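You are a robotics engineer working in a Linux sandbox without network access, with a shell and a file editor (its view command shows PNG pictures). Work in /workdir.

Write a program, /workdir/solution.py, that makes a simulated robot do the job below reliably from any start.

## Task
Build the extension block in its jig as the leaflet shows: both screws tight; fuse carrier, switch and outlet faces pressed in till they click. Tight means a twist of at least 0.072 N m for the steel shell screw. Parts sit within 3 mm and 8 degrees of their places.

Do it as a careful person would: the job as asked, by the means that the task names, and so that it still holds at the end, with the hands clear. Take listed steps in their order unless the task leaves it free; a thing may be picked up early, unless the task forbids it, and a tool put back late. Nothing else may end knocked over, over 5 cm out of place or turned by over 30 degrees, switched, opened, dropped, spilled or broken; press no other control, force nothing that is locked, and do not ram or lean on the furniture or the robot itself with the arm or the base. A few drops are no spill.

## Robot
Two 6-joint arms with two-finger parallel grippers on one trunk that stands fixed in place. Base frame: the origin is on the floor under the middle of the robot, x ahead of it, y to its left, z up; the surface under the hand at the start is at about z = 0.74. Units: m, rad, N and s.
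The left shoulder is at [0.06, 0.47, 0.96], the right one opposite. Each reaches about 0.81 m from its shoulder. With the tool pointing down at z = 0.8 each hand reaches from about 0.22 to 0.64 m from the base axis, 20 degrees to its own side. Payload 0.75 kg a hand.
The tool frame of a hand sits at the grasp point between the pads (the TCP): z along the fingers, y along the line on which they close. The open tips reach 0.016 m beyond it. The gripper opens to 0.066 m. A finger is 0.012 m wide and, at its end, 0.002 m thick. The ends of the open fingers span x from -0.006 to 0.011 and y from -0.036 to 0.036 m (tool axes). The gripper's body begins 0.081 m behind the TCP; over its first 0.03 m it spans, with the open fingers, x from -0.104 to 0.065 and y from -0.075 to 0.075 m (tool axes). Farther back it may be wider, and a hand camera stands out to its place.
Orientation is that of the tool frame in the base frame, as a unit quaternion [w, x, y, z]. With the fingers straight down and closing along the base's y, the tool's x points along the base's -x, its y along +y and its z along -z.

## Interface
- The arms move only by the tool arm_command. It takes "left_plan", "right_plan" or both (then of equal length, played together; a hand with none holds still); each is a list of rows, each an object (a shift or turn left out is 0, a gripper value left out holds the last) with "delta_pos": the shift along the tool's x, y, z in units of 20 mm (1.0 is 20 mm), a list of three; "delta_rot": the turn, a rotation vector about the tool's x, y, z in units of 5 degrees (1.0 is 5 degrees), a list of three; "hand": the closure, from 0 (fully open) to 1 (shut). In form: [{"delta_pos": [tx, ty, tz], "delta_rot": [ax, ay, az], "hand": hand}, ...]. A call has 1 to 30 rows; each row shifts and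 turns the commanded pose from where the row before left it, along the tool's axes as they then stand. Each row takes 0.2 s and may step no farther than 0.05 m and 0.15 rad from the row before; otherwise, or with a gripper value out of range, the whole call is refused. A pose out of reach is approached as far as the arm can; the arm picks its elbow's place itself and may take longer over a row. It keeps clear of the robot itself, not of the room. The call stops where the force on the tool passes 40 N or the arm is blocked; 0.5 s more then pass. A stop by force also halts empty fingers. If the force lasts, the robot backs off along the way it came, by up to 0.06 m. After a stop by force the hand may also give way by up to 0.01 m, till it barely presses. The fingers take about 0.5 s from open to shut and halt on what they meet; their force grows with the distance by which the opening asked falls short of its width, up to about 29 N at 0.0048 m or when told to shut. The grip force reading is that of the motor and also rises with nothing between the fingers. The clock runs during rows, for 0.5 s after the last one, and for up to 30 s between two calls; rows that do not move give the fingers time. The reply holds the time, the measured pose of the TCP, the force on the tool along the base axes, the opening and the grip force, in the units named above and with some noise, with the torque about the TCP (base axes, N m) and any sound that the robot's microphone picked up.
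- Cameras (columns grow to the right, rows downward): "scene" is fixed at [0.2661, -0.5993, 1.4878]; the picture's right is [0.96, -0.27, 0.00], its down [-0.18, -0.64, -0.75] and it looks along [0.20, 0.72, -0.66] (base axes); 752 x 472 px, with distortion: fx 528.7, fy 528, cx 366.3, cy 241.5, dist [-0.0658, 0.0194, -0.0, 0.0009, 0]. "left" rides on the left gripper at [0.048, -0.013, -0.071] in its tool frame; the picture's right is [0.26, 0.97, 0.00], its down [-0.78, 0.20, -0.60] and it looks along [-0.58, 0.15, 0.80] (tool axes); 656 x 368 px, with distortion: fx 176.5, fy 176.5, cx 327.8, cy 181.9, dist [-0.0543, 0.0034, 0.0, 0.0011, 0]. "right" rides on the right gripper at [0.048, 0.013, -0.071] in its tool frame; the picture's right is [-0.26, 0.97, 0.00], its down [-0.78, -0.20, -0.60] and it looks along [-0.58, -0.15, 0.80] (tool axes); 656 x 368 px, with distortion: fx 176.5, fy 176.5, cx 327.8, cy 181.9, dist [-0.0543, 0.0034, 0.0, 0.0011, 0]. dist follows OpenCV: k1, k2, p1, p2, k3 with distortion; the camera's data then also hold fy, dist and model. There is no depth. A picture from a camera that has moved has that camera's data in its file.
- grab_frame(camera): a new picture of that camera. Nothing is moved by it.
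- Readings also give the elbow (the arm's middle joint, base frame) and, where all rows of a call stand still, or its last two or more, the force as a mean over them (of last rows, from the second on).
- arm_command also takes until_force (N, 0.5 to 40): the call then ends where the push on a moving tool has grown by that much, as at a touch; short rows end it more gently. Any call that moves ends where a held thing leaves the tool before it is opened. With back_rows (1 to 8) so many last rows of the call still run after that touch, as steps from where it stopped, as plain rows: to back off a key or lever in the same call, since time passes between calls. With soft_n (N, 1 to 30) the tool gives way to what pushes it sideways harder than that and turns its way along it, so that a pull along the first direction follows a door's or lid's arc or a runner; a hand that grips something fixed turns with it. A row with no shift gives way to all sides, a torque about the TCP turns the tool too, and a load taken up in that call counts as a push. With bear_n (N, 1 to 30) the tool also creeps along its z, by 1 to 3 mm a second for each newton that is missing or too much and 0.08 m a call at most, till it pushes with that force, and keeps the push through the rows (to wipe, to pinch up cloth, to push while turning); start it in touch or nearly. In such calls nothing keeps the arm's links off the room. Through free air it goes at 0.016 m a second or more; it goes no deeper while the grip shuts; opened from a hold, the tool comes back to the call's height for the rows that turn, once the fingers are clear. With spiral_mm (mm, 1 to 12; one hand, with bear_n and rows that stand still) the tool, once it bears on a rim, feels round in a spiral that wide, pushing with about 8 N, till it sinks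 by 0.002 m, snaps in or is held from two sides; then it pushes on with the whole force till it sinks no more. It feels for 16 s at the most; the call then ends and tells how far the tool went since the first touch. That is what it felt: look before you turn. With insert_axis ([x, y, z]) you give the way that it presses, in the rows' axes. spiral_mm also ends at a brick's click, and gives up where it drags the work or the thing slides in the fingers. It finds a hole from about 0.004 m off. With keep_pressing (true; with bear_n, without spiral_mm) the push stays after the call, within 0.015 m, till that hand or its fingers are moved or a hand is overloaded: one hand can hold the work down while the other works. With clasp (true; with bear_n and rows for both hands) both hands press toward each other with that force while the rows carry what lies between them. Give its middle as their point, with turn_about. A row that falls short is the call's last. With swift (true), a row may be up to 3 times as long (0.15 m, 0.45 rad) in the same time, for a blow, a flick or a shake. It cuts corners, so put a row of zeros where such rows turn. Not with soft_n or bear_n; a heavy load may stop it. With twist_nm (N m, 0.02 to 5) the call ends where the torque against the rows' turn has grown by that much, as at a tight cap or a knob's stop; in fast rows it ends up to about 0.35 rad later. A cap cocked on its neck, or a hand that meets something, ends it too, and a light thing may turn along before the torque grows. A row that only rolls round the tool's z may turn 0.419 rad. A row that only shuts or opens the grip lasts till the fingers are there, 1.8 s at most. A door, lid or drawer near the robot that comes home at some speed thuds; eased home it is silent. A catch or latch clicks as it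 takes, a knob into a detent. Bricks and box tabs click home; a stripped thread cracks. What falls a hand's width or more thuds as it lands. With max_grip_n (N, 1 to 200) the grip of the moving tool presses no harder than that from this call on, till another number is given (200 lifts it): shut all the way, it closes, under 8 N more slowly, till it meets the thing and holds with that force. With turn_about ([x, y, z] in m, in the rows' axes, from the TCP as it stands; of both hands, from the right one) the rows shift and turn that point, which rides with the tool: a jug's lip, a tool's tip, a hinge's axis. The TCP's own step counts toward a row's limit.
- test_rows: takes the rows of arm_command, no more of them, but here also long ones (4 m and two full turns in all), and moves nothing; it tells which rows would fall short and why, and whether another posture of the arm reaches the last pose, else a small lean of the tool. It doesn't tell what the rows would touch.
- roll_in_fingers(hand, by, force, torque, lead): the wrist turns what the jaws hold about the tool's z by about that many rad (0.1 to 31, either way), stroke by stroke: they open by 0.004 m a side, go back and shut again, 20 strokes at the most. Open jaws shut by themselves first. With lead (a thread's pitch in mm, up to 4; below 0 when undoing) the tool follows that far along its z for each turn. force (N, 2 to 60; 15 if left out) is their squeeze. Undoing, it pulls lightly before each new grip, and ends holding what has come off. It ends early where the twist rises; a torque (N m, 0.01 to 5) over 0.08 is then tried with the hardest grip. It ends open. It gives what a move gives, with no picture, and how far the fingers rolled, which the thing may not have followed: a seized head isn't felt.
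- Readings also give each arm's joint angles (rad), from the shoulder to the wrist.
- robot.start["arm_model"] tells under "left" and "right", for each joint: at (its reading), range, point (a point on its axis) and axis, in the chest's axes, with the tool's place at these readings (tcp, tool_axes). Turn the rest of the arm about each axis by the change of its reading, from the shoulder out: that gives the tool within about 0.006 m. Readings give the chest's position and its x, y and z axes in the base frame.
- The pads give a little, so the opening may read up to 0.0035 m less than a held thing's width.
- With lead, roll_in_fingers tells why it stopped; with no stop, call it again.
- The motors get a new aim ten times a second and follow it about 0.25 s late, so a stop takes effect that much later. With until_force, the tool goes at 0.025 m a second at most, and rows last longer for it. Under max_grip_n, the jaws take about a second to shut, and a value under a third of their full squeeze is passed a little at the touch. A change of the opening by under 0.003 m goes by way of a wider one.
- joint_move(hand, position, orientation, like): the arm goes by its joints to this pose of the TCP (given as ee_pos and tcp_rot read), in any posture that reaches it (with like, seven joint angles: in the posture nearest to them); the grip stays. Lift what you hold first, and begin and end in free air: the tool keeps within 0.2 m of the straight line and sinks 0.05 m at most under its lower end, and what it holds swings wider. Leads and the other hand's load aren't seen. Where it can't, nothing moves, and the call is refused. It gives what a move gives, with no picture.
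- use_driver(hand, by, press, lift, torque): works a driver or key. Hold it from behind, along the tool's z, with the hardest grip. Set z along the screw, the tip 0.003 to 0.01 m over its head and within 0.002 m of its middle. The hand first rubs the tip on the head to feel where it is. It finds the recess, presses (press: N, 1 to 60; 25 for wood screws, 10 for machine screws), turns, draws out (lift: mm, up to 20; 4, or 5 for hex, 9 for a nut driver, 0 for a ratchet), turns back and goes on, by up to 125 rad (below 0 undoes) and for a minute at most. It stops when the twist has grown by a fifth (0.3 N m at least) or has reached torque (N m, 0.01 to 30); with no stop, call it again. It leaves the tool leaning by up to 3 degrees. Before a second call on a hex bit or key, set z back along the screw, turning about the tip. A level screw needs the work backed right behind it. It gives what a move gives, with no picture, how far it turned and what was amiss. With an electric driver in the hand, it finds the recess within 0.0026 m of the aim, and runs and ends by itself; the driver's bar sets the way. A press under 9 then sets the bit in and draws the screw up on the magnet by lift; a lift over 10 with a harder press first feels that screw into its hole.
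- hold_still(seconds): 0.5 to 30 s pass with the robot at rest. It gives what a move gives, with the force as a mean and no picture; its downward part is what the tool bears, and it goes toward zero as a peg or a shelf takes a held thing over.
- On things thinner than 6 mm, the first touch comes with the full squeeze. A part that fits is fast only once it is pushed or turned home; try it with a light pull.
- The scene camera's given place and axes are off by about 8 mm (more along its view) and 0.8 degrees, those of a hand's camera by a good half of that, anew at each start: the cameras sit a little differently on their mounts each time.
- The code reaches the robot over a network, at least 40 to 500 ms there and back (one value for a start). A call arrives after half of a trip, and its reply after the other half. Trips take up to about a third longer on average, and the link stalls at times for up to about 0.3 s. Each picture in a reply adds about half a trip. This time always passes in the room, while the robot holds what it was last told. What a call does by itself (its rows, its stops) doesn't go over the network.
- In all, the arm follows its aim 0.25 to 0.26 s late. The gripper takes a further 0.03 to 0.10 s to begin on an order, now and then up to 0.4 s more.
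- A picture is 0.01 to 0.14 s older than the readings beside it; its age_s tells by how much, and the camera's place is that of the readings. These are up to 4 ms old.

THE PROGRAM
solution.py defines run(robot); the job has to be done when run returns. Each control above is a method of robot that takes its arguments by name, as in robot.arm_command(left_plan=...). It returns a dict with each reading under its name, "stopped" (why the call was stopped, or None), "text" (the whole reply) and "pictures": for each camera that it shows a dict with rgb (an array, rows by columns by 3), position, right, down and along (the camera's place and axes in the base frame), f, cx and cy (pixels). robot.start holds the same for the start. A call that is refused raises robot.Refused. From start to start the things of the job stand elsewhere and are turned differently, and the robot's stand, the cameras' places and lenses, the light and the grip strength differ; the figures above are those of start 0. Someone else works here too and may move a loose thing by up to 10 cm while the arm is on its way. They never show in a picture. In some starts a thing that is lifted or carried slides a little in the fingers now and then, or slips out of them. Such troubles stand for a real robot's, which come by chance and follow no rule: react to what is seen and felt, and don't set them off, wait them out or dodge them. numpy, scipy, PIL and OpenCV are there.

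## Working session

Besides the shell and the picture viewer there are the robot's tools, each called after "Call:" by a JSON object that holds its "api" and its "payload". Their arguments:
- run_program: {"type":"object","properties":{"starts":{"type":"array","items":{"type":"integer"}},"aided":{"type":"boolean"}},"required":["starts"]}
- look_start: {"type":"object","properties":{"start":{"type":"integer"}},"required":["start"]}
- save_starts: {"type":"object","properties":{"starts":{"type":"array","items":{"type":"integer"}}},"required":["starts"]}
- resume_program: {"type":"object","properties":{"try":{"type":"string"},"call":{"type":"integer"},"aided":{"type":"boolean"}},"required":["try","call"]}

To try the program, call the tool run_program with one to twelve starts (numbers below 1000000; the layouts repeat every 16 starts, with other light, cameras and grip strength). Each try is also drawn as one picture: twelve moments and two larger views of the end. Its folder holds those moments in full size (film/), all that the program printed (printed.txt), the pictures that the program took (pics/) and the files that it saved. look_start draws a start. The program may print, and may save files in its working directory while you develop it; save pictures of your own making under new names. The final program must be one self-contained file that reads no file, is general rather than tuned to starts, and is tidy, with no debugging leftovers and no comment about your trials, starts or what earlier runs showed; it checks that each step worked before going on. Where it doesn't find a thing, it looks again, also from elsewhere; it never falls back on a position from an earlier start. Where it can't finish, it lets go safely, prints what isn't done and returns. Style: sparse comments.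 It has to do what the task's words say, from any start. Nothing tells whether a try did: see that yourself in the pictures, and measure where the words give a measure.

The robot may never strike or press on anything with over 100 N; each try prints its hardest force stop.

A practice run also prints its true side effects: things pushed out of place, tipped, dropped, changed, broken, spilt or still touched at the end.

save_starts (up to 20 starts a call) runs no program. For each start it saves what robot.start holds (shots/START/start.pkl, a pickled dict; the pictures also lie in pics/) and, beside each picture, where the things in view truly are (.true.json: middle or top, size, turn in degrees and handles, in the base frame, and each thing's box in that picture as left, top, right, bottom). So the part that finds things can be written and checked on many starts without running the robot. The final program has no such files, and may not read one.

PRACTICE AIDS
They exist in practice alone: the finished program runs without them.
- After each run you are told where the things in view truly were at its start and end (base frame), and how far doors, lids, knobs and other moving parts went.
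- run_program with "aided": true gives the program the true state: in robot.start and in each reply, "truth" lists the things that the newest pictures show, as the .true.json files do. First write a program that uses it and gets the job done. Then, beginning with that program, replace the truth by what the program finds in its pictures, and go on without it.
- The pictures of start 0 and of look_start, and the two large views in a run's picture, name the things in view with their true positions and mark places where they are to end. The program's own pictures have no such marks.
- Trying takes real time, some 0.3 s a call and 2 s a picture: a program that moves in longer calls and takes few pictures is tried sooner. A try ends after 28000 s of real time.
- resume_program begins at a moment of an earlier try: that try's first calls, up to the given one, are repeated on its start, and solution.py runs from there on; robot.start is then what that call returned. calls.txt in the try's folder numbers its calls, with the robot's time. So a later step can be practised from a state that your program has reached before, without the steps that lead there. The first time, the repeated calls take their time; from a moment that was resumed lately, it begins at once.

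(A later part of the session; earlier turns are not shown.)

```bash
cd /workdir; cat src/60_handling.py src/70_board.py
```

```text
# ---------------------------------------------------------------- picking up and setting down

SHELL_BLOCKS = (walls(0, 214, 50, 3, 0, RIM) + [box(0, 0, 214, 50, 0, 7)] + [box(x, 0, 10, 10, 0, 27) for x in SCREW_X]
                + [box(a * 94, b * 23.3, 8, 2.4, 0, 20) for a in (-1, 1) for b in (-1, 1)])
WORKING_X = .415
HANDLES = {'right': [((187, -33), 28)], 'left': [((-245, 0), 16), ((-245, 40), 16), ((-165, 0), 16)]}


class Handling(Finder):
    def obstacles(self, without=None, sunk=0):
        if not self.parts:
            return super().obstacles()
        return Obstacles(self.furniture(sunk) + [around(self.jig, solid, 'shell') for solid in SHELL_BLOCKS]
                         + [part.block() for part in self.parts if part is not without and part.grip is None])

    def working_pose(self):
        return self.home @ at(y=min(WORKING_X - self.home[0, 3], 0) / MM)

    def handle_zone(self, side):
        point, width = HANDLES[side][0]
        return around(self.jig, box(*point, 20, width + 36, 0, 30))

    def crowding(self, arm, T, width, obstacles, gaps=(.012, .007)):
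        """The cost of having the fingers around a thing at this tool pose, and the opening for it."""
        near, best = obstacles.near(T[:3, 3], .17), (np.inf, OPEN)
        shut = near.arm_clearance(arm.side, inverse(arm.side, T), hand_points(width))
        for k, opening in enumerate(np.minimum(width + np.array(gaps), OPEN)):
            if shut > .001 and best[0] > .4 * k:
                clearances = near.distances(apply(T, hand_points(opening))).min(1)
                above = near.distances(apply(shifted(T, .015 * Z), hand_points(opening))).min()
                room, body = min(shut, clearances.min(), above), clearances[-len(HAND_POINTS):].min()
                cost = .4 * k + (max(.005 - room, 0) / .0025) ** 2 + (max(.015 - body, 0) / .008) ** 2
                best = min(best, (cost if room > .001 else np.inf, opening))
        return best

    def plan(self, part, goals, seating=False, arms=None):
        """The best arm and grip to take the part to one of the goals, each a cost and a pose in the jig's frame."""
        kind, best = part.kind, Record(cost=np.inf, part=part)
        if not goals:
            return best
        here, there = self.obstacles(part, 3), self.obstacles(part, 0 if seating else 3)
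        extra, places = np.array([cost for cost, _ in goals]), self.jig @ np.array([T for _, T in goals])
        places[:, 2, 3] += (kind.catch + .003) * (seating and kind in (SCREW, FACE))
        if part.grip is None:
            grips = [grip for grip in kind.grips if grip.seating or not seating]
            tools = part.T @ np.array([grip.T for grip in grips])
            options = [(cost + grip.cost, arm, grip) for arm in self.arms.values()
                       for cost, grip in zip(awkwardness(arm.side, tools), grips) if cost < np.inf]
        else:
            options = [(0, arm, Record(T=part.grip, width=arm.opening)) for arm in self.arms.values() if arm.part is part]
        checks = 0
        for cost, arm, grip in sorted(options, key=lambda option: option[0]):
            if cost + extra.min() > best.cost - .05 or checks > 2500:
                break
            puts = extra + awkwardness(arm.side, places @ grip.T) * (1 + seating)
            if cost + puts.min() >= best.cost - .05:
                continue
            crowded, opening = self.crowding(arm, part.T @ grip.T, grip.width, here) if part.grip is None else (0, OPEN)
            for k in np.argsort(puts)[:12]:
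                checks += 1
                total = cost + crowded + puts[k]
                if total >= best.cost - .05:
                    break
                total += self.crowding(arm, places[k] @ grip.T, grip.width, there, (.007,))[0] * (1 + seating)
                if total < best.cost:
                    best = Record(cost=total, part=part, arm=arm, G=grip.T, width=grip.width, opening=opening,
                                  pick_cost=cost + crowded, goal=goals[k][1])
        return best

    def plan_seating(self, part, seat):
        return self.plan(part, [(0, seat @ twin) for twin in part.kind.twins], True)

    def plan_rest(self, part, seats):
        """To a free place that is handy for one of the seats; the part ends upright or a quarter turn nearer to it."""
        kind, cell, low = part.kind, .005, np.array([-.48, -.3, 0])
        grid = low + cell * np.moveaxis(np.indices((192, 80, 1)), 0, -1)[:, :, 0]
        inside = inside_board(grid)
        grid[..., 2] = -BOARD_THICKNESS * MM * (inside < 0)
        things = Obstacles([b for b in self.obstacles(part).blocks if b.name not in ('bench', 'board')]
                           + [self.handle_zone(side) for side in HANDLES])
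        room = np.array([things.distances(apply(self.jig, row + .005 * Z)).min(1) for row in grid])
        bench = np.minimum(np.abs(grid[..., 0]) - BOARD[2] / 2 * MM - .008,
                           apply(inv(self.home) @ self.jig, grid)[..., 1] - BENCH_FRONT)
        bench = np.minimum(bench, .3 - np.abs(grid[..., 0]))
        room = np.minimum(room, np.where(inside > 0, inside + .012 * (kind is UPPER), bench))
        spots, work = grid[::3, ::3].reshape(-1, 3), self.working_pose()
        later = np.where(spots[:, 2:] < 0, apply(self.jig, spots), apply(work, spots))
        handy = [norm((later - shoulder)[:, :2]) for shoulder in SHOULDER.values()
                 if min(norm(((work @ seat)[:3, 3] - shoulder)[:2]) for seat in seats) < .61]
        fixed = 25 * np.clip(np.min(handy, 0) - .55, 0, .2) + 1. * (spots[:, 2] < 0) + 1.5 * norm(spots - [0, -.11, 0])
        tips = [np.eye(3)] if part.T[2, 2] > -.5 else [R for R in flat_poses(kind) if abs(R[2, 2]) < .5]
        goals, wanted = [], .03 if kind is SCREW else .022
        for tip, yaw in itertools.product(tips, np.arange(0, 360, 30) * DEG):
            R = rot(Z * yaw) @ tip
            skin = (kind.skin - kind.middle) @ R.T
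            index = np.clip((spots[:, None, :2] + skin[:, :2] - low[:2]) / cell + .5, 0, np.array(room.shape) - 1).astype(int)
            free = room[index[..., 0], index[..., 1]].min(1)
            costs = fixed + (np.maximum(wanted - free, 0) / .012) ** 2 + .2 * abs(np.sin(yaw)) + 99 * (free < .006)
            foot = -(kind.shape.corners - kind.middle) @ R[2]
            goals += [(costs[k], pose(R, spots[k] + Z * foot.max() - R @ kind.middle)) for k in np.argsort(costs)[:120:2]
                      if costs[k] < 99]
        return self.plan(part, goals)

    def lower(self, arm, T, **options):
        """Comes down on a tool pose from above, correcting on the way."""
        arm.move(shifted(T, .014 * Z), step=.009, **options)
        arm.trim()
        arm.move(shifted(T, .006 * Z), step=.003, fine=True)
        arm.trim()
        return arm.move(T, step=.002, fine=True)

    def rise(self, arm, height):
        arm.settle()
        T = arm.T
        path = arm.line(shifted(T, .012 * Z), step=.004, fine=True)
        return arm.play(path + list(arm.sweep(path[-1], arm.raised(path[-1], T[2, 3] + height))))

    def refit(self, part, view):
        kind, T = part.kind, part.T
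        views = self.screened(kind, [view], [other for other in self.parts if other is not part])
        flat, shifts = np.abs(T[2, :3]).max() > .995, lattice((11, 11, 0), 1)
        fits = []
        for turn in (0, -10, 10)[:1 if kind is UPPER or kind is SCREW and flat else 3]:
            start = nudged(T, np.r_[0, 0, 0, 0, 0, turn * DEG], part.centre)
            match = edge_match(kind.shape, start, views, shifts, 1.2) - (norm(shifts) / .04) ** 2
            for shift in [shifts[match.argmax()]] + [0 * Z] * (turn == 0):
                fits.append(self.weigh(kind, shifted(start, shift), flat, views, (2, 2, .4, .3, .3, 5) if flat else (2, 2, 1, 3, 3, 4)))
        found = max(fits, key=lambda found: found.worth)
        note('  refit', kind.name, found.worth, found.score, found.colour, (gap(T, found.T) * 1e3).round(1), DEV.robot.err(kind, found.T))  #D
        picture(view, [(kind.shape, found.T)], 'refit')  #D
        if found.worth < (.55 if kind is SCREW else .7):
            raise Lost(f'the {kind.name} is not where it was')
        part.place(found.T)

    def see_held(self, arm, view, floor=None):
        """Corrects the grip, since a part can slide and swing between the pads; floor is its height, if known."""
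        part, axes, fits = arm.part, view.tool[:3, :3], []
        kind, T = part.kind, view.tool @ inv(part.grip)
        shape, pad = Hidden(kind.shape, [(self.shell(), self.jig)]), apply(view.tool, np.array([PAD_X, 0, 11]) * MM)
        steps = lattice((5, 0, 0), .5) if floor else lattice((4, 0, 4), 1) - [0, 0, .002]
        shifts = steps[:, :1] * unit(np.cross(axes[:, 1], Z)) + steps * Z
        for swing in np.arange(-6, 7) * min(3 * DEG, .004 / kind.size):
            U = nudged(T, np.r_[0, 0, 0, axes[:, 1] * swing], pad)
            U = shifted(U, Z * (floor - apply(U, kind.shape.corners)[:, 2].min())) if floor else U
            costs = (norm(steps) / .02) ** 2 + (swing / .27) ** 2
            k = np.argmax(edge_match(shape, U, [view], shifts, .8) - costs)
            found = fit([shape], shifted(U, shifts[k]), [view], (.6, .3, .2 if floor else .6, .3, .8, .4), (2, 1.5), axes,
                        kind.middle)
            fits.append((found.score + agreement(kind, found.T, [view])[0] * (kind is not SCREW) - costs[k], found.T))
        worth, found = max(fits, key=lambda entry: entry[0])
        note('  held', kind.name, worth, (gap(inv(view.tool) @ T, inv(view.tool) @ found) * [1e3, 1e3, 1e3, 57, 57, 57]).round(1), DEV.robot.err(kind, found))  #D
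        picture(view, [(kind.shape, found)], 'held')  #D
        part.T, part.grip = found, inv(found) @ view.tool

    def check_hold(self, arm):
        if abs(arm.width - arm.opening + .0012) > .0025:
            raise Lost(f'the {arm.part.kind.name} is not held as it should be')

    def pick(self, plan):
        if plan.cost == np.inf:
            raise Trouble(f'no way to grip the {plan.part.kind.name}')
        part, arm = plan.part, plan.arm
        note('pick', part.kind.name, arm.side, 'cost', plan.cost, plan.pick_cost, 'tilt', np.arccos(-(part.T @ plan.G)[2, 2]) / DEG, 'q', inverse(arm.side, part.T @ plan.G))  #D
        for _ in range(3):
            T, planned = part.T @ plan.G, part.centre
            self.go(arm, arm.raised(inverse(arm.side, T @ at(z=-28)), T[2, 3] + .035), max(plan.opening, .04), .015)
            arm.reset()
            arm.stay(1)
            self.refit(part, self.look(arm))
            if norm(part.centre - planned) < .005:
                break
        T = part.T @ plan.G
        cost, opening = self.crowding(arm, T, plan.width, self.obstacles(part, 3))
        if cost + awkwardness(arm.side, T) > plan.pick_cost + 1:
            raise Trouble(f'the planned grip does not suit the {part.kind.name}')
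        self.lower(arm, T, opening=opening)
        if norm(gap(T, arm.T)[:3]) > .0012:
            arm.trim()
            arm.move(T, step=.001, fine=True)
        note('  at', (gap(T, arm.T) * 1e3).round(1))  #D
        arm.settle()
        arm.stay(5, opening=0)
        slip = gap(np.eye(4), inv(T) @ arm.T) * [1, 0, 1, 0, 1, 0]
        part.grip, arm.part, arm.opening = plan.G @ nudged(np.eye(4), slip), part, plan.width
        note('  width', arm.width * 1e3, (gap(T, arm.T) * 1e3).round(1))  #D
        self.check_hold(arm)
        self.rise(arm, .03)
        self.check_hold(arm)

    def let_go(self, arm, by=.009):
        part, arm.part = arm.part, None
        part.T, part.grip = arm.T @ inv(part.grip), None
        arm.relax()
        arm.stay(1)
        arm.stay(4, opening=min(arm.opening + by, OPEN))

    def carry(self, arm, goal, height):
        """Takes the held part to a height over a pose in the jig's frame."""
        part = arm.part
        T = shifted(self.jig @ goal @ part.grip, Z * height)
        self.go(arm, arm.raised(inverse(arm.side, T), T[2, 3] + .018), margin=.012)
        arm.reset()
        arm.move(T, step=.005)
        self.check_hold(arm)
        view = self.look(arm, True)
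        if part.kind.size > .09:
            self.see_held(arm, view)

    def set_down(self, plan):
        part, arm = plan.part, plan.arm
        self.carry(arm, plan.goal, .02)
        T = self.jig @ plan.goal
        self.lower(arm, shifted(T @ part.grip, .003 * Z))
        arm.feel_down(.008)
        note('set down', part.kind.name, plan.goal[:3, 3] * 1e3, (gap(T @ part.grip, arm.T) * 1e3).round(1), DEV.robot.true(part.kind, T)['tilt'])  #D
        self.let_go(arm, .012)
        part.place(shifted(T, gap(T, part.T)[:3] * [1, 1, 0]))
        self.rise(arm, .04)
        note('  ', DEV.robot.err(part.kind, part.T))  #D

    def recover(self, part, trouble):
        """Leaves the hands empty and the part's place known."""
        note('TROUBLE', trouble)  #D
        for arm in self.arms.values():
            if arm.part and abs(arm.width - arm.opening) < .004:
                self.rise(arm, .03)
                plan = self.plan_rest(part, part.kind.seats)
                if plan.cost < np.inf:
                    try:
                        return self.set_down(plan)
                    except Trouble:
                        pass
            if arm.part:
                trouble = Lost()
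                self.let_go(arm, .012)
            if arm.T[2, 3] < self.jig[2, 3] + .06:
                self.rise(arm, .04)
        if isinstance(trouble, Lost):
            self.find(part)

    def shift(self, part, seats):
        plan = self.plan_rest(part, seats)
        self.pick(plan)
        self.set_down(plan)


# ---------------------------------------------------------------- sliding the board

class Board(Handling):
    stuck = False

    def in_the_way(self, points, goal):
        return any(inside_board(apply(inv(T), points)).max() > -.008 for T in [self.jig] + between(self.jig, goal, .02))

    def rides(self, part):
        local = inv(self.jig) @ part.T
        return (apply(local, part.kind.shape.corners)[:, 2].min() > -.003
                and inside_board(apply(local, part.kind.middle)) > (.025 if part.kind is UPPER else .006))

    def plan_handle(self, arm, goal):
        obstacles = Obstacles([b for b in self.obstacles(sunk=3).blocks if b.name != 'fixture'])
        options = [Record(cost=np.inf)]
        for (point, width), yaw, pitch in itertools.product(HANDLES[arm.side], (0, np.pi), np.arange(-40, 41, 5) * DEG):
            R = downward(yaw, pitch)
            G = pose(R, (np.r_[point, 1 + 4.6 * abs(np.sin(pitch))] - R @ [PAD_X, 0, 16]) * MM)
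            cost = awkwardness(arm.side, np.array([self.jig, goal]) @ G).sum()
            if cost < np.inf:
                crowded, opening = self.crowding(arm, self.jig @ G, width * MM, obstacles)
                cost += crowded + self.crowding(arm, goal @ G, width * MM, Obstacles(driver(self.home, 334, 24)))[0]
                options.append(Record(cost=cost, opening=opening, width=width * MM, G=G))
        return min(options, key=lambda option: option.cost)

    def take_handle(self, arm, goal):
        plan = self.plan_handle(arm, goal)
        for _ in range(3 * (plan.cost < np.inf)):
            T = self.jig @ plan.G
            self.travel(arm, arm.raised(inverse(arm.side, T), T[2, 3] + .04), plan.opening, .015)
            self.look(arm)
            self.lower(arm, T)
            arm.stay(5, opening=0)
            arm.opening = plan.width
            note('handle', arm.side, plan.cost, plan.G[:3, 3] * 1e3, arm.width * 1e3, (gap(T, arm.T) * 1e3).round(1))  #D
            if abs(arm.width - plan.width) < .005:
                return
            self.release_handle(arm)
        raise Trouble('the board could not be taken hold of')

    def release_handle(self, arm):
        arm.stay(3, opening=arm.opening + .01)
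        self.rise(arm, .04)

    def slide(self, goal):
        """Both hands take the board by its fixtures and slide it."""
        arms, start = list(self.arms.values()), self.jig
        riders = [part for part in self.parts if self.rides(part)]
        for arm in arms:
            self.travel(arm, inverse(arm.side, PARKED[arm.side]), None, .02)
        for arm in arms:
            self.take_handle(arm, goal)
        holds = [inv(start) @ arm.T for arm in arms]
        forces = np.tile(unit(gap(start, goal)[:3]) * 4, (2, 1))
        for k, jig in enumerate(between(start, goal, .008) + [goal] * 6):
            misses = [gap(arm.T, jig @ hold)[:3] * [1, 1, 0] for arm, hold in zip(arms, holds)]
            if jig is goal and norm(misses).max() < .002:
                break
            for arm, hold, force in zip(arms, holds, forces):
                arm.move(jig @ hold, step=.003, force=force - 1.5 * Z)
            for arm, hold, force in zip(arms, holds, forces):
                force += gap(arm.T, jig @ hold)[:3] * [150, 150, 0]
                force *= min(1, 14 / norm(force))
            note(' slide', *[(gap(arm.T, jig @ hold)[:3] * 1e3).round(1) for arm, hold in zip(arms, holds)], forces.round(1).tolist(), [a.reply[a.side + '_ft_force'] for a in arms], [a.reply['stopped'] for a in arms])  #D
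        ends = [arm.T for arm in arms]
        for arm in arms:
            arm.goal = arm.q
            arm.stay(2)
        for arm in arms:
            self.release_handle(arm)
        self.jig = shifted(goal, np.mean([gap(goal @ hold, end)[:3] for hold, end in zip(holds, ends)], 0) * [1, 1, 0])
        self.find_jig()
        for part in riders:
            part.T = self.jig @ inv(start) @ part.T

    def find_jig(self):
        views = []
        for arm in self.arms.values():
            sign = np.sign(SHOULDER[arm.side][1])
            T = self.jig @ pose(downward(np.pi / 2), np.array([-sign * 100, -70, 150]) * MM)
            self.go(arm, arm.raised(inverse(arm.side, T), 0), OPEN)
            views.append(arm.look())
        T = fit([MAT_SHAPE], self.jig, views, (10, 10, .3, .1, .1, 3), (16, 10, 6, 3)).T
        starts = [T] + [nudged(self.jig, gap(self.jig, find_mat(view).T) * [1, 1, 0, 0, 0, 1]) for view in views]
        found = max((fit([MAT_SHAPE, self.shell()], T, views, (2, 2, .3, .05, .05, 1), (4, 3, 2, 1.5)) for T in starts),
                    key=lambda found: found.score)
        note('jig', found.score, (gap(self.jig, found.T) * 1e3).round(1))  #D
        self.jig = nudged(self.jig, gap(self.jig, found.T) * [1, 1, 0, 0, 0, 1])

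    def bring_near(self):
        """Clears the bench in front of the board and pulls the board to where the hands reach every seat."""
        goal = self.working_pose()
        for _ in range(25):
            blocking = [part for part in self.parts
                        if not self.rides(part) and self.in_the_way(apply(part.T, part.kind.skin), goal)]
            for arm in self.arms.values():
                if not blocking and self.plan_handle(arm, goal).cost > 6:
                    zone = Obstacles([self.handle_zone(arm.side)])
                    blocking = [part for part in self.parts
                                if part.kind is not STRIP and zone.distances(apply(part.T, part.kind.skin)).min() < .012]
            if not blocking:
                return self.slide(goal)
            part = blocking[RANDOM.integers(len(blocking))] if self.stuck else max(blocking, key=lambda part: part.kind.size)
            try:
                self.shift(part, part.kind.seats)
                self.stuck = False
            except Trouble as trouble:
                self.stuck = True
                self.recover(part, trouble)
        raise Trouble('the bench in front of the board could not be cleared')
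```

```bash
cd /workdir; cat src/80_assembly.py src/85_screws.py dev/exp8.py dev/exp10.py
```

```text
# ---------------------------------------------------------------- putting the parts in

UP = np.array([0, 0, 1, 0])
RUN_UP = np.array([0, 0, .005, .008, 0, .015])
TOUCH = .004


class Fitting:
    """A held part at its seat. A place is x, y, z and yaw of its foot, from the middle of the seat's rim."""

    def __init__(self, arm, home):
        self.arm, self.part, self.kind = arm, arm.part, arm.part.kind
        self.rim = shifted(home, Z * self.kind.depth)
        self.miss, self.tried = np.zeros(4), []
        above = self.rim @ at(z=12) @ self.part.grip
        for _ in range(3):
            if abs(inverse(arm.side, above)[0] - arm.q[0]) > .0025:
                arm.settle()
                arm.move(above, step=.002)
        arm.settle()
        self.sides = np.sign(self.joints(-UP * TOUCH) - self.joints(UP * .005))

    def place(self, read=None):
        T = forward(self.arm.side, inverse(self.arm.side, self.arm.read_pose if read is None else read) + self.arm.offset)
        return gap(np.eye(4), inv(self.rim) @ T @ inv(self.part.grip))[[0, 1, 2, 5]]

    def tool(self, place):
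        place = place - self.miss
        return self.rim @ pose(rot(Z * place[3]), place[:3]) @ self.part.grip

    def joints(self, place):
        return inverse(self.arm.side, self.arm.without_waist(self.tool(place)))

    def peck(self, place, learn=(.7, .7, 0, .7)):
        """Lifts the part and lets it down again, each joint coming from the same side, so that the miss repeats."""
        arm = self.arm
        top = shifted(forward(arm.side, arm.goal), Z * (.005 + max(-self.place()[2], 0)))
        down = [self.joints(place + UP * height) for height in np.linspace(.009, 0, 5)]
        if arm.play(arm.line(top, step=.0051, fine=True) + [down[0] - self.sides * RUN_UP] * 2 + down):
            raise Trouble(f'the {self.kind.name} ran into something')
        landed = self.place()
        self.miss += np.clip(landed - place, [-.004] * 3 + [-.03], [.004] * 3 + [.03]) * learn
        note('   peck', f4(place), '->', f4(landed), 'miss', f4(self.miss), self.arm.q[0] * 1e3, tz(self))  #D
        return landed

    def land(self):
        """Finds the rim by touch."""
        self.peck(self.kind.aside + UP * .007)
        if not self.arm.feel_down(.011 + self.kind.depth):
            raise Trouble(f'the {self.kind.name} found no rim')
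        note('   landed', f4(self.place()), tz(self))  #D

    def seek(self, pecks, doubt):
        """Pecks wherever the seat is likeliest, given the misses so far; a peck slides a little outward on the rim."""
        out = (level(self.arm.q[0]) @ self.rim[:3, :3])[:2]
        reach = np.array([out / .55, out[::-1] * [-1, 1] / .32]).T / MM
        seats = (RANDOM.standard_t(5, (700, 2)) * doubt @ (inv(self.rim) @ self.arm.T)[:2, :2].T)
        cover = lambda spots: np.exp(-.5 * norm((seats - spots[..., None, :]) @ reach) ** 2)
        covers, odds = cover(seats), np.ones(len(seats))
        for read in self.tried:
            odds *= 1 - .5 * cover(self.place(read)[:2] - out * .0005)
        for k in range(pecks):
            spot = seats[np.argmax(covers @ odds)] + out * .0005
            landed = self.peck(np.r_[spot, -TOUCH, RANDOM.normal() * .002 * (k > 1)])
            if landed[2] > .0015:
                break
            if landed[2] < -.0012 and self.sink():
                return True
            odds *= 1 - .85 * cover(landed[:2] - out * .0005)
            self.tried.append(self.arm.read_pose)

    def sink(self):
        """Lets a part that has found its seat slide down, shaking it where it hangs."""
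        way = self.kind.depth - self.kind.catch
        last, shakes = 0, [(1.3, 0, 0), (-1.3, 0, 0), (0, 1.3, 0), (0, -1.3, 0), (2.5, 0, 0), (-2.5, 0, 0), (0, 0, 0)][::-1]
        shakes = [(0, y, turn) for y in (1, -1) for turn in (14, -14) if self.kind.size > .09] + shakes
        while True:
            here = self.place()
            if here[2] < -max(.75 * way, way - .0012):
                return True
            if here[2] > last - .001 and not shakes:
                return False
            shake = np.insert(shakes.pop() if here[2] > last - .001 else (0., 0, 0), 2, 0) * MM
            self.arm.move(self.tool(here + shake - UP * TOUCH), step=.002, fine=True)
            last = here[2]
            note('   sink', shake * 1e3, f4(self.place()), tz(self))  #D

    def press(self, forces):
        """Pushes harder and harder; tells whether it clicked."""
        arm = self.arm
        arm.sounds.clear()
        start = arm.T
        for force in forces:
            arm.relax()
            arm.move(shifted(start, Z * (arm.T[2, 3] - start[2, 3] - .002)), step=.001, force=-Z * force, fine=True)
            note('   press', force, f4(self.place()), tz(self), arm.sounds)  #D
            if 'snap' in arm.sounds:
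                return True


class Assembly(Board):
    def fetch(self, part, seat):
        """Picks the part up for its seat; one that lies badly for that is first set down handier."""
        plan = self.plan_seating(part, seat)
        for _ in range(3):
            note('plan', part.kind.name, plan.cost)  #D
            if plan.cost < (5 if part.kind is SCREW else 2.5):
                break
            rest = self.plan_rest(part, [seat])
            if rest.cost == np.inf:
                break
            now, part.T = part.T, self.jig @ rest.goal
            after, part.T = self.plan_seating(part, seat), now
            note('  rest', rest.cost, after.cost)  #D
            if plan.cost < after.cost + 1.5 + .3 * rest.cost + 2 * (part.kind is SCREW) and plan.cost < np.inf:
                break
            self.pick(rest)
            self.set_down(rest)
            plan = self.plan_seating(part, seat)
        self.pick(plan)
        return plan

    def put_in(self, part, seat):
        """Takes a part to its seat and lets it slide in, down to the floor or the catch."""
        plan = self.fetch(part, seat)
        arm = plan.arm
        self.carry(arm, plan.goal, part.kind.depth + .014)
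        checkpoint(self, 'carried')  #D
        fitting = Fitting(arm, self.jig @ plan.goal)
        fitting.peck(part.kind.aside + UP * .011, learn=(.8, .8, 0, .8))
        fitting.peck(part.kind.aside + UP * .009, learn=.8)
        for pecks, doubt in (9, 1), (12, 1.4), (14, 1.8):
            fitting.land()
            self.check_hold(arm)
            if not part.kind.aside.any() and fitting.place()[2] < -.0015 and fitting.sink():
                return fitting
            self.see_held(arm, self.look(arm, True, True), fitting.rim[2, 3])
            note('  on rim', f4(fitting.place()), tz(fitting))  #D
            if fitting.seek(pecks, doubt * np.array([.0007, .0004])):
                return fitting
        raise Trouble(f'the {part.kind.name} does not go in')


# ---------------------------------------------------------------- tightening the screws

HEAD_WIDTH, HEAD_HEIGHT = .009, .0032
TIPS = np.array([.0028, 0, .016])
STRADDLE, HOVER = .016, .0013


class Turning:
    """Fingers on either side of a screw's head; angles count from the middle of the wrist's range."""

    def __init__(self, arm, centre):
        self.arm, self.centre, self.miss, self.angle = arm, centre, np.zeros(3), 0
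        self.axes = min((downward(yaw) for yaw in np.arange(0, 360, 5) * DEG),
                        key=lambda R: abs(inverse(arm.side, pose(R, centre + .016 * Z))[5]))

    def tool(self, angle, height):
        R = self.axes @ rot(Z * angle)
        return pose(R, self.centre + Z * height - self.miss - R @ TIPS)

    def path(self, angle, *heights):
        """Rolls to the angle at the first height, then goes on to the others."""
        angles, self.angle = np.linspace(self.angle, angle, 2 + int(abs(angle - self.angle) / .13)), angle
        poses = [self.tool(a, heights[0]) for a in angles] + [self.tool(angle, h) for h in heights[1:]]
        return [inverse(self.arm.side, self.arm.without_waist(T)) for T in poses]

    def tips(self):
        return apply(self.arm.T, TIPS) - self.centre

    def twist(self):
        return np.mean([self.arm.stay(1) or self.arm.reply[self.arm.side + '_torque'][2] for _ in range(3)])

    def stroke(self, half, force):
        """Takes a new grip and rolls; gives the twist at the end, or None if the head was not held."""
        arm = self.arm
        for _ in range(5):
            arm.play(self.path(-half, .005, .004, .003, .002, HOVER))
            off = self.tips() - HOVER * Z
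            self.miss += np.clip(off, -.003, .003) * .7
            note('   regrip', (off * 1e3).round(1))  #D
            if abs(off[2]) < .0007 and norm(off) < .003:
                break
        arm.stay(6, opening=0 if force else STRADDLE, max_grip_n=force or 200)
        held, width = abs(arm.width - HEAD_WIDTH + .0008) < .002, arm.width
        if held or not force:
            arm.play(self.path(half, HOVER), force=-1.5 * Z * held)
        twist = arm.reply[arm.side + '_torque'][2]
        note('  stroke', half, force, 'w', width * 1e3, arm.width * 1e3, 'tq', twist, [arm.stay(1) or arm.reply[arm.side + '_torque'][2] for _ in range(3)], (self.tips() * 1e3).round(1), DEV.robot.rel(self.part), arm.sounds)  #D
        arm.stay(4, opening=STRADDLE, max_grip_n=200)
        return twist if held or not force else None
from lib import *
#AID
class Lab(Assembly):
    def by_truth(self,part,taken=()):
        t=DEV.robot.true(part.kind,part.T)
        if 0<=t['tilt']<3:
            R=rot(Z*t['yaw']*DEG); U=self.jig@inv(DEV.robot.jig())@pose(R,t['centre']-R@part.kind.middle); U[2,3]=self.jig[2,3]+t['foot_top_z'][0]-.752; part.place(U); return True
    def find(self,part,*a):
        kind=part.kind; M=self.jig@inv(DEV.robot.jig()); close=self.inspect(part.centre,30,3,(.12,.17))
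        L=[apply(M,t['centre']) for t in DEV.robot.things if NAMES.get(t['name']) is kind]
        L=[c for c in L if all(norm((c-p.centre)[:2])>.008 for p in self.parts if p is not part and p.kind is kind)]
        if not L: return super().find(part)
        spot=min(L,key=lambda c:norm(c-part.centre))
        if norm(spot-part.centre)>.03: close=self.inspect(spot,20,3,(.12,.17))
        part.T=shifted(part.T,spot-part.centre)
        if not self.by_truth(part):
            found=self.identify(kind,self.screened(kind,close,[p for p in self.parts if p is not part]),spot)
            if found: part.place(found.T); note('  find',found.worth,DEV.robot.err(kind,found.T)); [picture(v,[(kind.shape,found.T)],'find') for v in close]
    def done(self,arm,part):
        self.rise(arm,.03); v=self.look(arm,True); picture(v,[(part.kind.shape,part.T)],'done')
        f=self.weigh(part.kind,part.T,True,[v],(1,1,1,.5,.5,1)); note('DONE',part.kind.name,DEV.robot.rel(part),f.score,f.colour,(gap(part.T,f.T)*1e3).round(1),arm.sounds)
    def one(self,part,seat):
        kind=part.kind; F=self.put_in(part,seat); arm=F.arm; note('IN',kind.name,f4(F.place()),tz(F)); checkpoint(self,'in')
        F.press((4,6,8,11,14,18) if kind in(FUSE,SWITCH) else (1,3) if kind is not FACE else (3,6,9))
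        snapped='snap' in arm.sounds
        if kind in(FUSE,SWITCH) and not snapped: raise Trouble('no snap')
        self.let_go(arm); where=part.T; part.T=self.jig@seat; part.seat=seat
        if kind is SCREW: part.T=shifted(part.T,Z*(where[2,3]-part.T[2,3]))
        self.done(arm,part)
        if kind is FACE and not snapped:
            R=arm.T[:3,:3]; T=pose(R,apply(part.T,[0,0,.0118+.004])-R@[.0034,0,.016]); arm.move(shifted(T,Z*.008),step=.005,opening=0); arm.trim(); arm.move(T,step=.002,fine=True); arm.sounds.clear()
            for f in(4,7,10,14,18,22):
                arm.move(shifted(T,-Z*.004),step=.001,force=-Z*f,fine=True); note('  top',f,(gap(T,arm.T)[:3]*1e3).round(1),DEV.robot.rel(part),arm.sounds)
                if 'snap' in arm.sounds: break
            self.done(arm,part)
    def tighten(self,part,torque):
        c=apply(self.jig@part.seat,[0,0,.016]); arm=min(self.arms.values(),key=lambda a:norm(c-SHOULDER[a.side]))
        R=min([self.jig[:3,:3]@downward(a) for a in np.arange(0,360,15)*DEG],key=lambda R:abs(inverse(arm.side,pose(R,c))[5]))
        T=pose(R,c+Z*.002-R@[.0008,0,.016]); self.go(arm,inverse(arm.side,shifted(T,Z*.03)),.018,.012); arm.reset(); arm.stay(1); v=self.look(arm,True); picture(v,[(SCREW.shape,part.T)],'screw')
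        top=DEV.robot.true(SCREW,part.T)['foot_top_z'][1]-.752; T=shifted(T,Z*max(0,top-.0333-.006))
        self.lower(arm,T); note('at',(gap(T,arm.T)*1e3).round(1),arm.q,DEV.robot.rel(part)); checkpoint(self,'roll')
        arm.relax(); arm.stay(4,opening=0); note('grip',arm.width,(gap(T,arm.T)*1e3).round(1)); picture(arm.look(),[(SCREW.shape,part.T)],'screw')
        for by in (3,6,12,25,31,31,31):
            t=DEV.robot.now; r=arm.robot.roll_in_fingers(hand=arm.side,by=by,force=15,torque=torque,lead=self.lead); arm.read(r)
            note('rolled',by,f'{DEV.robot.now-t:.0f}s',(gap(T,arm.T)*1e3).round(1),arm.width,DEV.robot.rel(part)); picture(arm.look(),[(SCREW.shape,part.T)],'screw')
            if 'twist' in r['text'].split('chest axes')[-1] and DEV.robot.true(SCREW,part.T)['foot_top_z'][1]<.7865 or 'nothing' in r['text']: break
        arm.aim=arm.read_pose; arm.opening=.018; self.rise(arm,.04); arm.reset(); arm.stay(1)
        part.T=self.jig@part.seat; v=self.look(arm,True); picture(v,[(SCREW.shape,part.T)],'tight'); note('TIGHT',DEV.robot.rel(part))
    def install(self,kind,seat):
        for _ in range(2):
            part=min([p for p in self.parts if p.kind is kind and p.seat is None],key=lambda p:self.plan_seating(p,seat).cost+norm(p.centre-(self.jig@seat)[:3,3]))
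            try: self.one(part,seat); return True
            except Trouble as t:
                try: self.recover(part,t)
                except Trouble as t: note('TROUBLE again',t)
_land=Fitting.land
def land(s):
    if s.kind is SWITCH and not hasattr(DEV,'ab'):
        DEV.ab=1; m=s.miss.copy()
        for stride in(.047,.005,.003):
            s.stride=stride; L=np.array([s.peck(s.kind.aside+UP*.012,learn=0) for _ in range(9)])[1:]; note('AB',stride,f4(L.mean(0)),f4(L.std(0)))
        s.stride=.005
    _land(s)
Fitting.land=land
def dry_patch():
    Arm.feel_down=lambda s,h:True
def run(robot):
    S=resumed(robot,Lab,5,'/workdir/runs/011_start5/state/430.pkl'); S.lead=.3
    try:
        for kind in KINDS:
            if kind in(FUSE,SCREW): [S.find(p) for p in S.parts if p.kind is kind]
            for k,seat in enumerate(kind.seats[:2]):
                assert S.install(kind,seat); checkpoint(S,f'{kind.name} {k}')
            if kind is SCREW:
                for k,p in enumerate([p for p in S.parts if p.kind is SCREW and p.seat is not None]): S.tighten(p,(.08,.12)[k])
    except Exception: note(traceback.format_exc())
from lib import *
#AID
E8=open('/workdir/dev/exp8.py').read(); exec(E8[E8.index('class Lab'):E8.index('_land=')].replace('class Lab','class Lab8'))
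class Lab(Lab8):
    def heights(self,part,tag):
        pass
    def tighten(self,part,k):
        c=apply(self.jig@part.seat,[0,0,.016]); arm=min(self.arms.values(),key=lambda a:norm(c-SHOULDER[a.side]))
        W=Turning(arm,c); W.part=part
        self.go(arm,inverse(arm.side,W.tool(0,.028)),STRADDLE,.012); arm.reset(); arm.stay(1); v=self.look(arm,True); picture(v,[(SCREW.shape,part.T)],'screw')
        self.lower(arm,W.tool(0,.004)); note('at',(W.tips()*1e3).round(1),arm.q,DEV.robot.rel(part)); arm.sounds.clear()
        arm.feel_down(.007); note('lid',(W.tips()*1e3).round(1)); W.centre=W.centre+Z*W.tips()[2]
        W.stroke(1.3,0); W.stroke(1.3,0); yaws=[]
        for n in range(30):
            W.stroke(1.3,(8,15)[k])
            if n%6==0: picture(arm.look(),[(SCREW.shape,part.T)],'screw')
            t=DEV.robot.true(SCREW,part.T); yaws.append(t['yaw'])
            if len(yaws)>2 and abs(wrap((yaws[-1]-yaws[-2])*DEG))<.3 and abs(wrap((yaws[-2]-yaws[-3])*DEG))<.3 or 'crack' in arm.sounds: break
        for g in ((0,8,11,14,17,20,24,40,40,0),(0,15,15,18,18,0))[k]: W.stroke(.4,g)
        picture(arm.look(),[(SCREW.shape,part.T)],'screw')
        arm.play(W.path(0,.003,.006,.01)); arm.stay(4,opening=0); arm.trim(); arm.move(W.tool(0,.007),step=.002,fine=True); arm.feel_down(.007); note('head',(W.tips()*1e3).round(1))
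        self.rise(arm,.03); part.T=self.jig@part.seat; v=self.look(arm,True); picture(v,[(SCREW.shape,part.T)],'tight'); note('TIGHT',DEV.robot.rel(part))
def dry_patch():
    Arm.feel_down=lambda s,h:True
def run(robot):
    S=resumed(robot,Lab,5,'/workdir/runs/011_start5/state/430.pkl')
    try:
        assert S.install(UPPER,UPPER.seats[0])
        [S.find(p) for p in S.parts if p.kind is SCREW]
        for seat in SCREW.seats: S.install(SCREW,seat)
        for k,p in enumerate([p for p in S.parts if p.kind is SCREW and p.seat is not None]): S.tighten(p,k)
        for seat in FACE.seats[:2]: S.install(FACE,seat)
    except Exception: note(traceback.format_exc())
```

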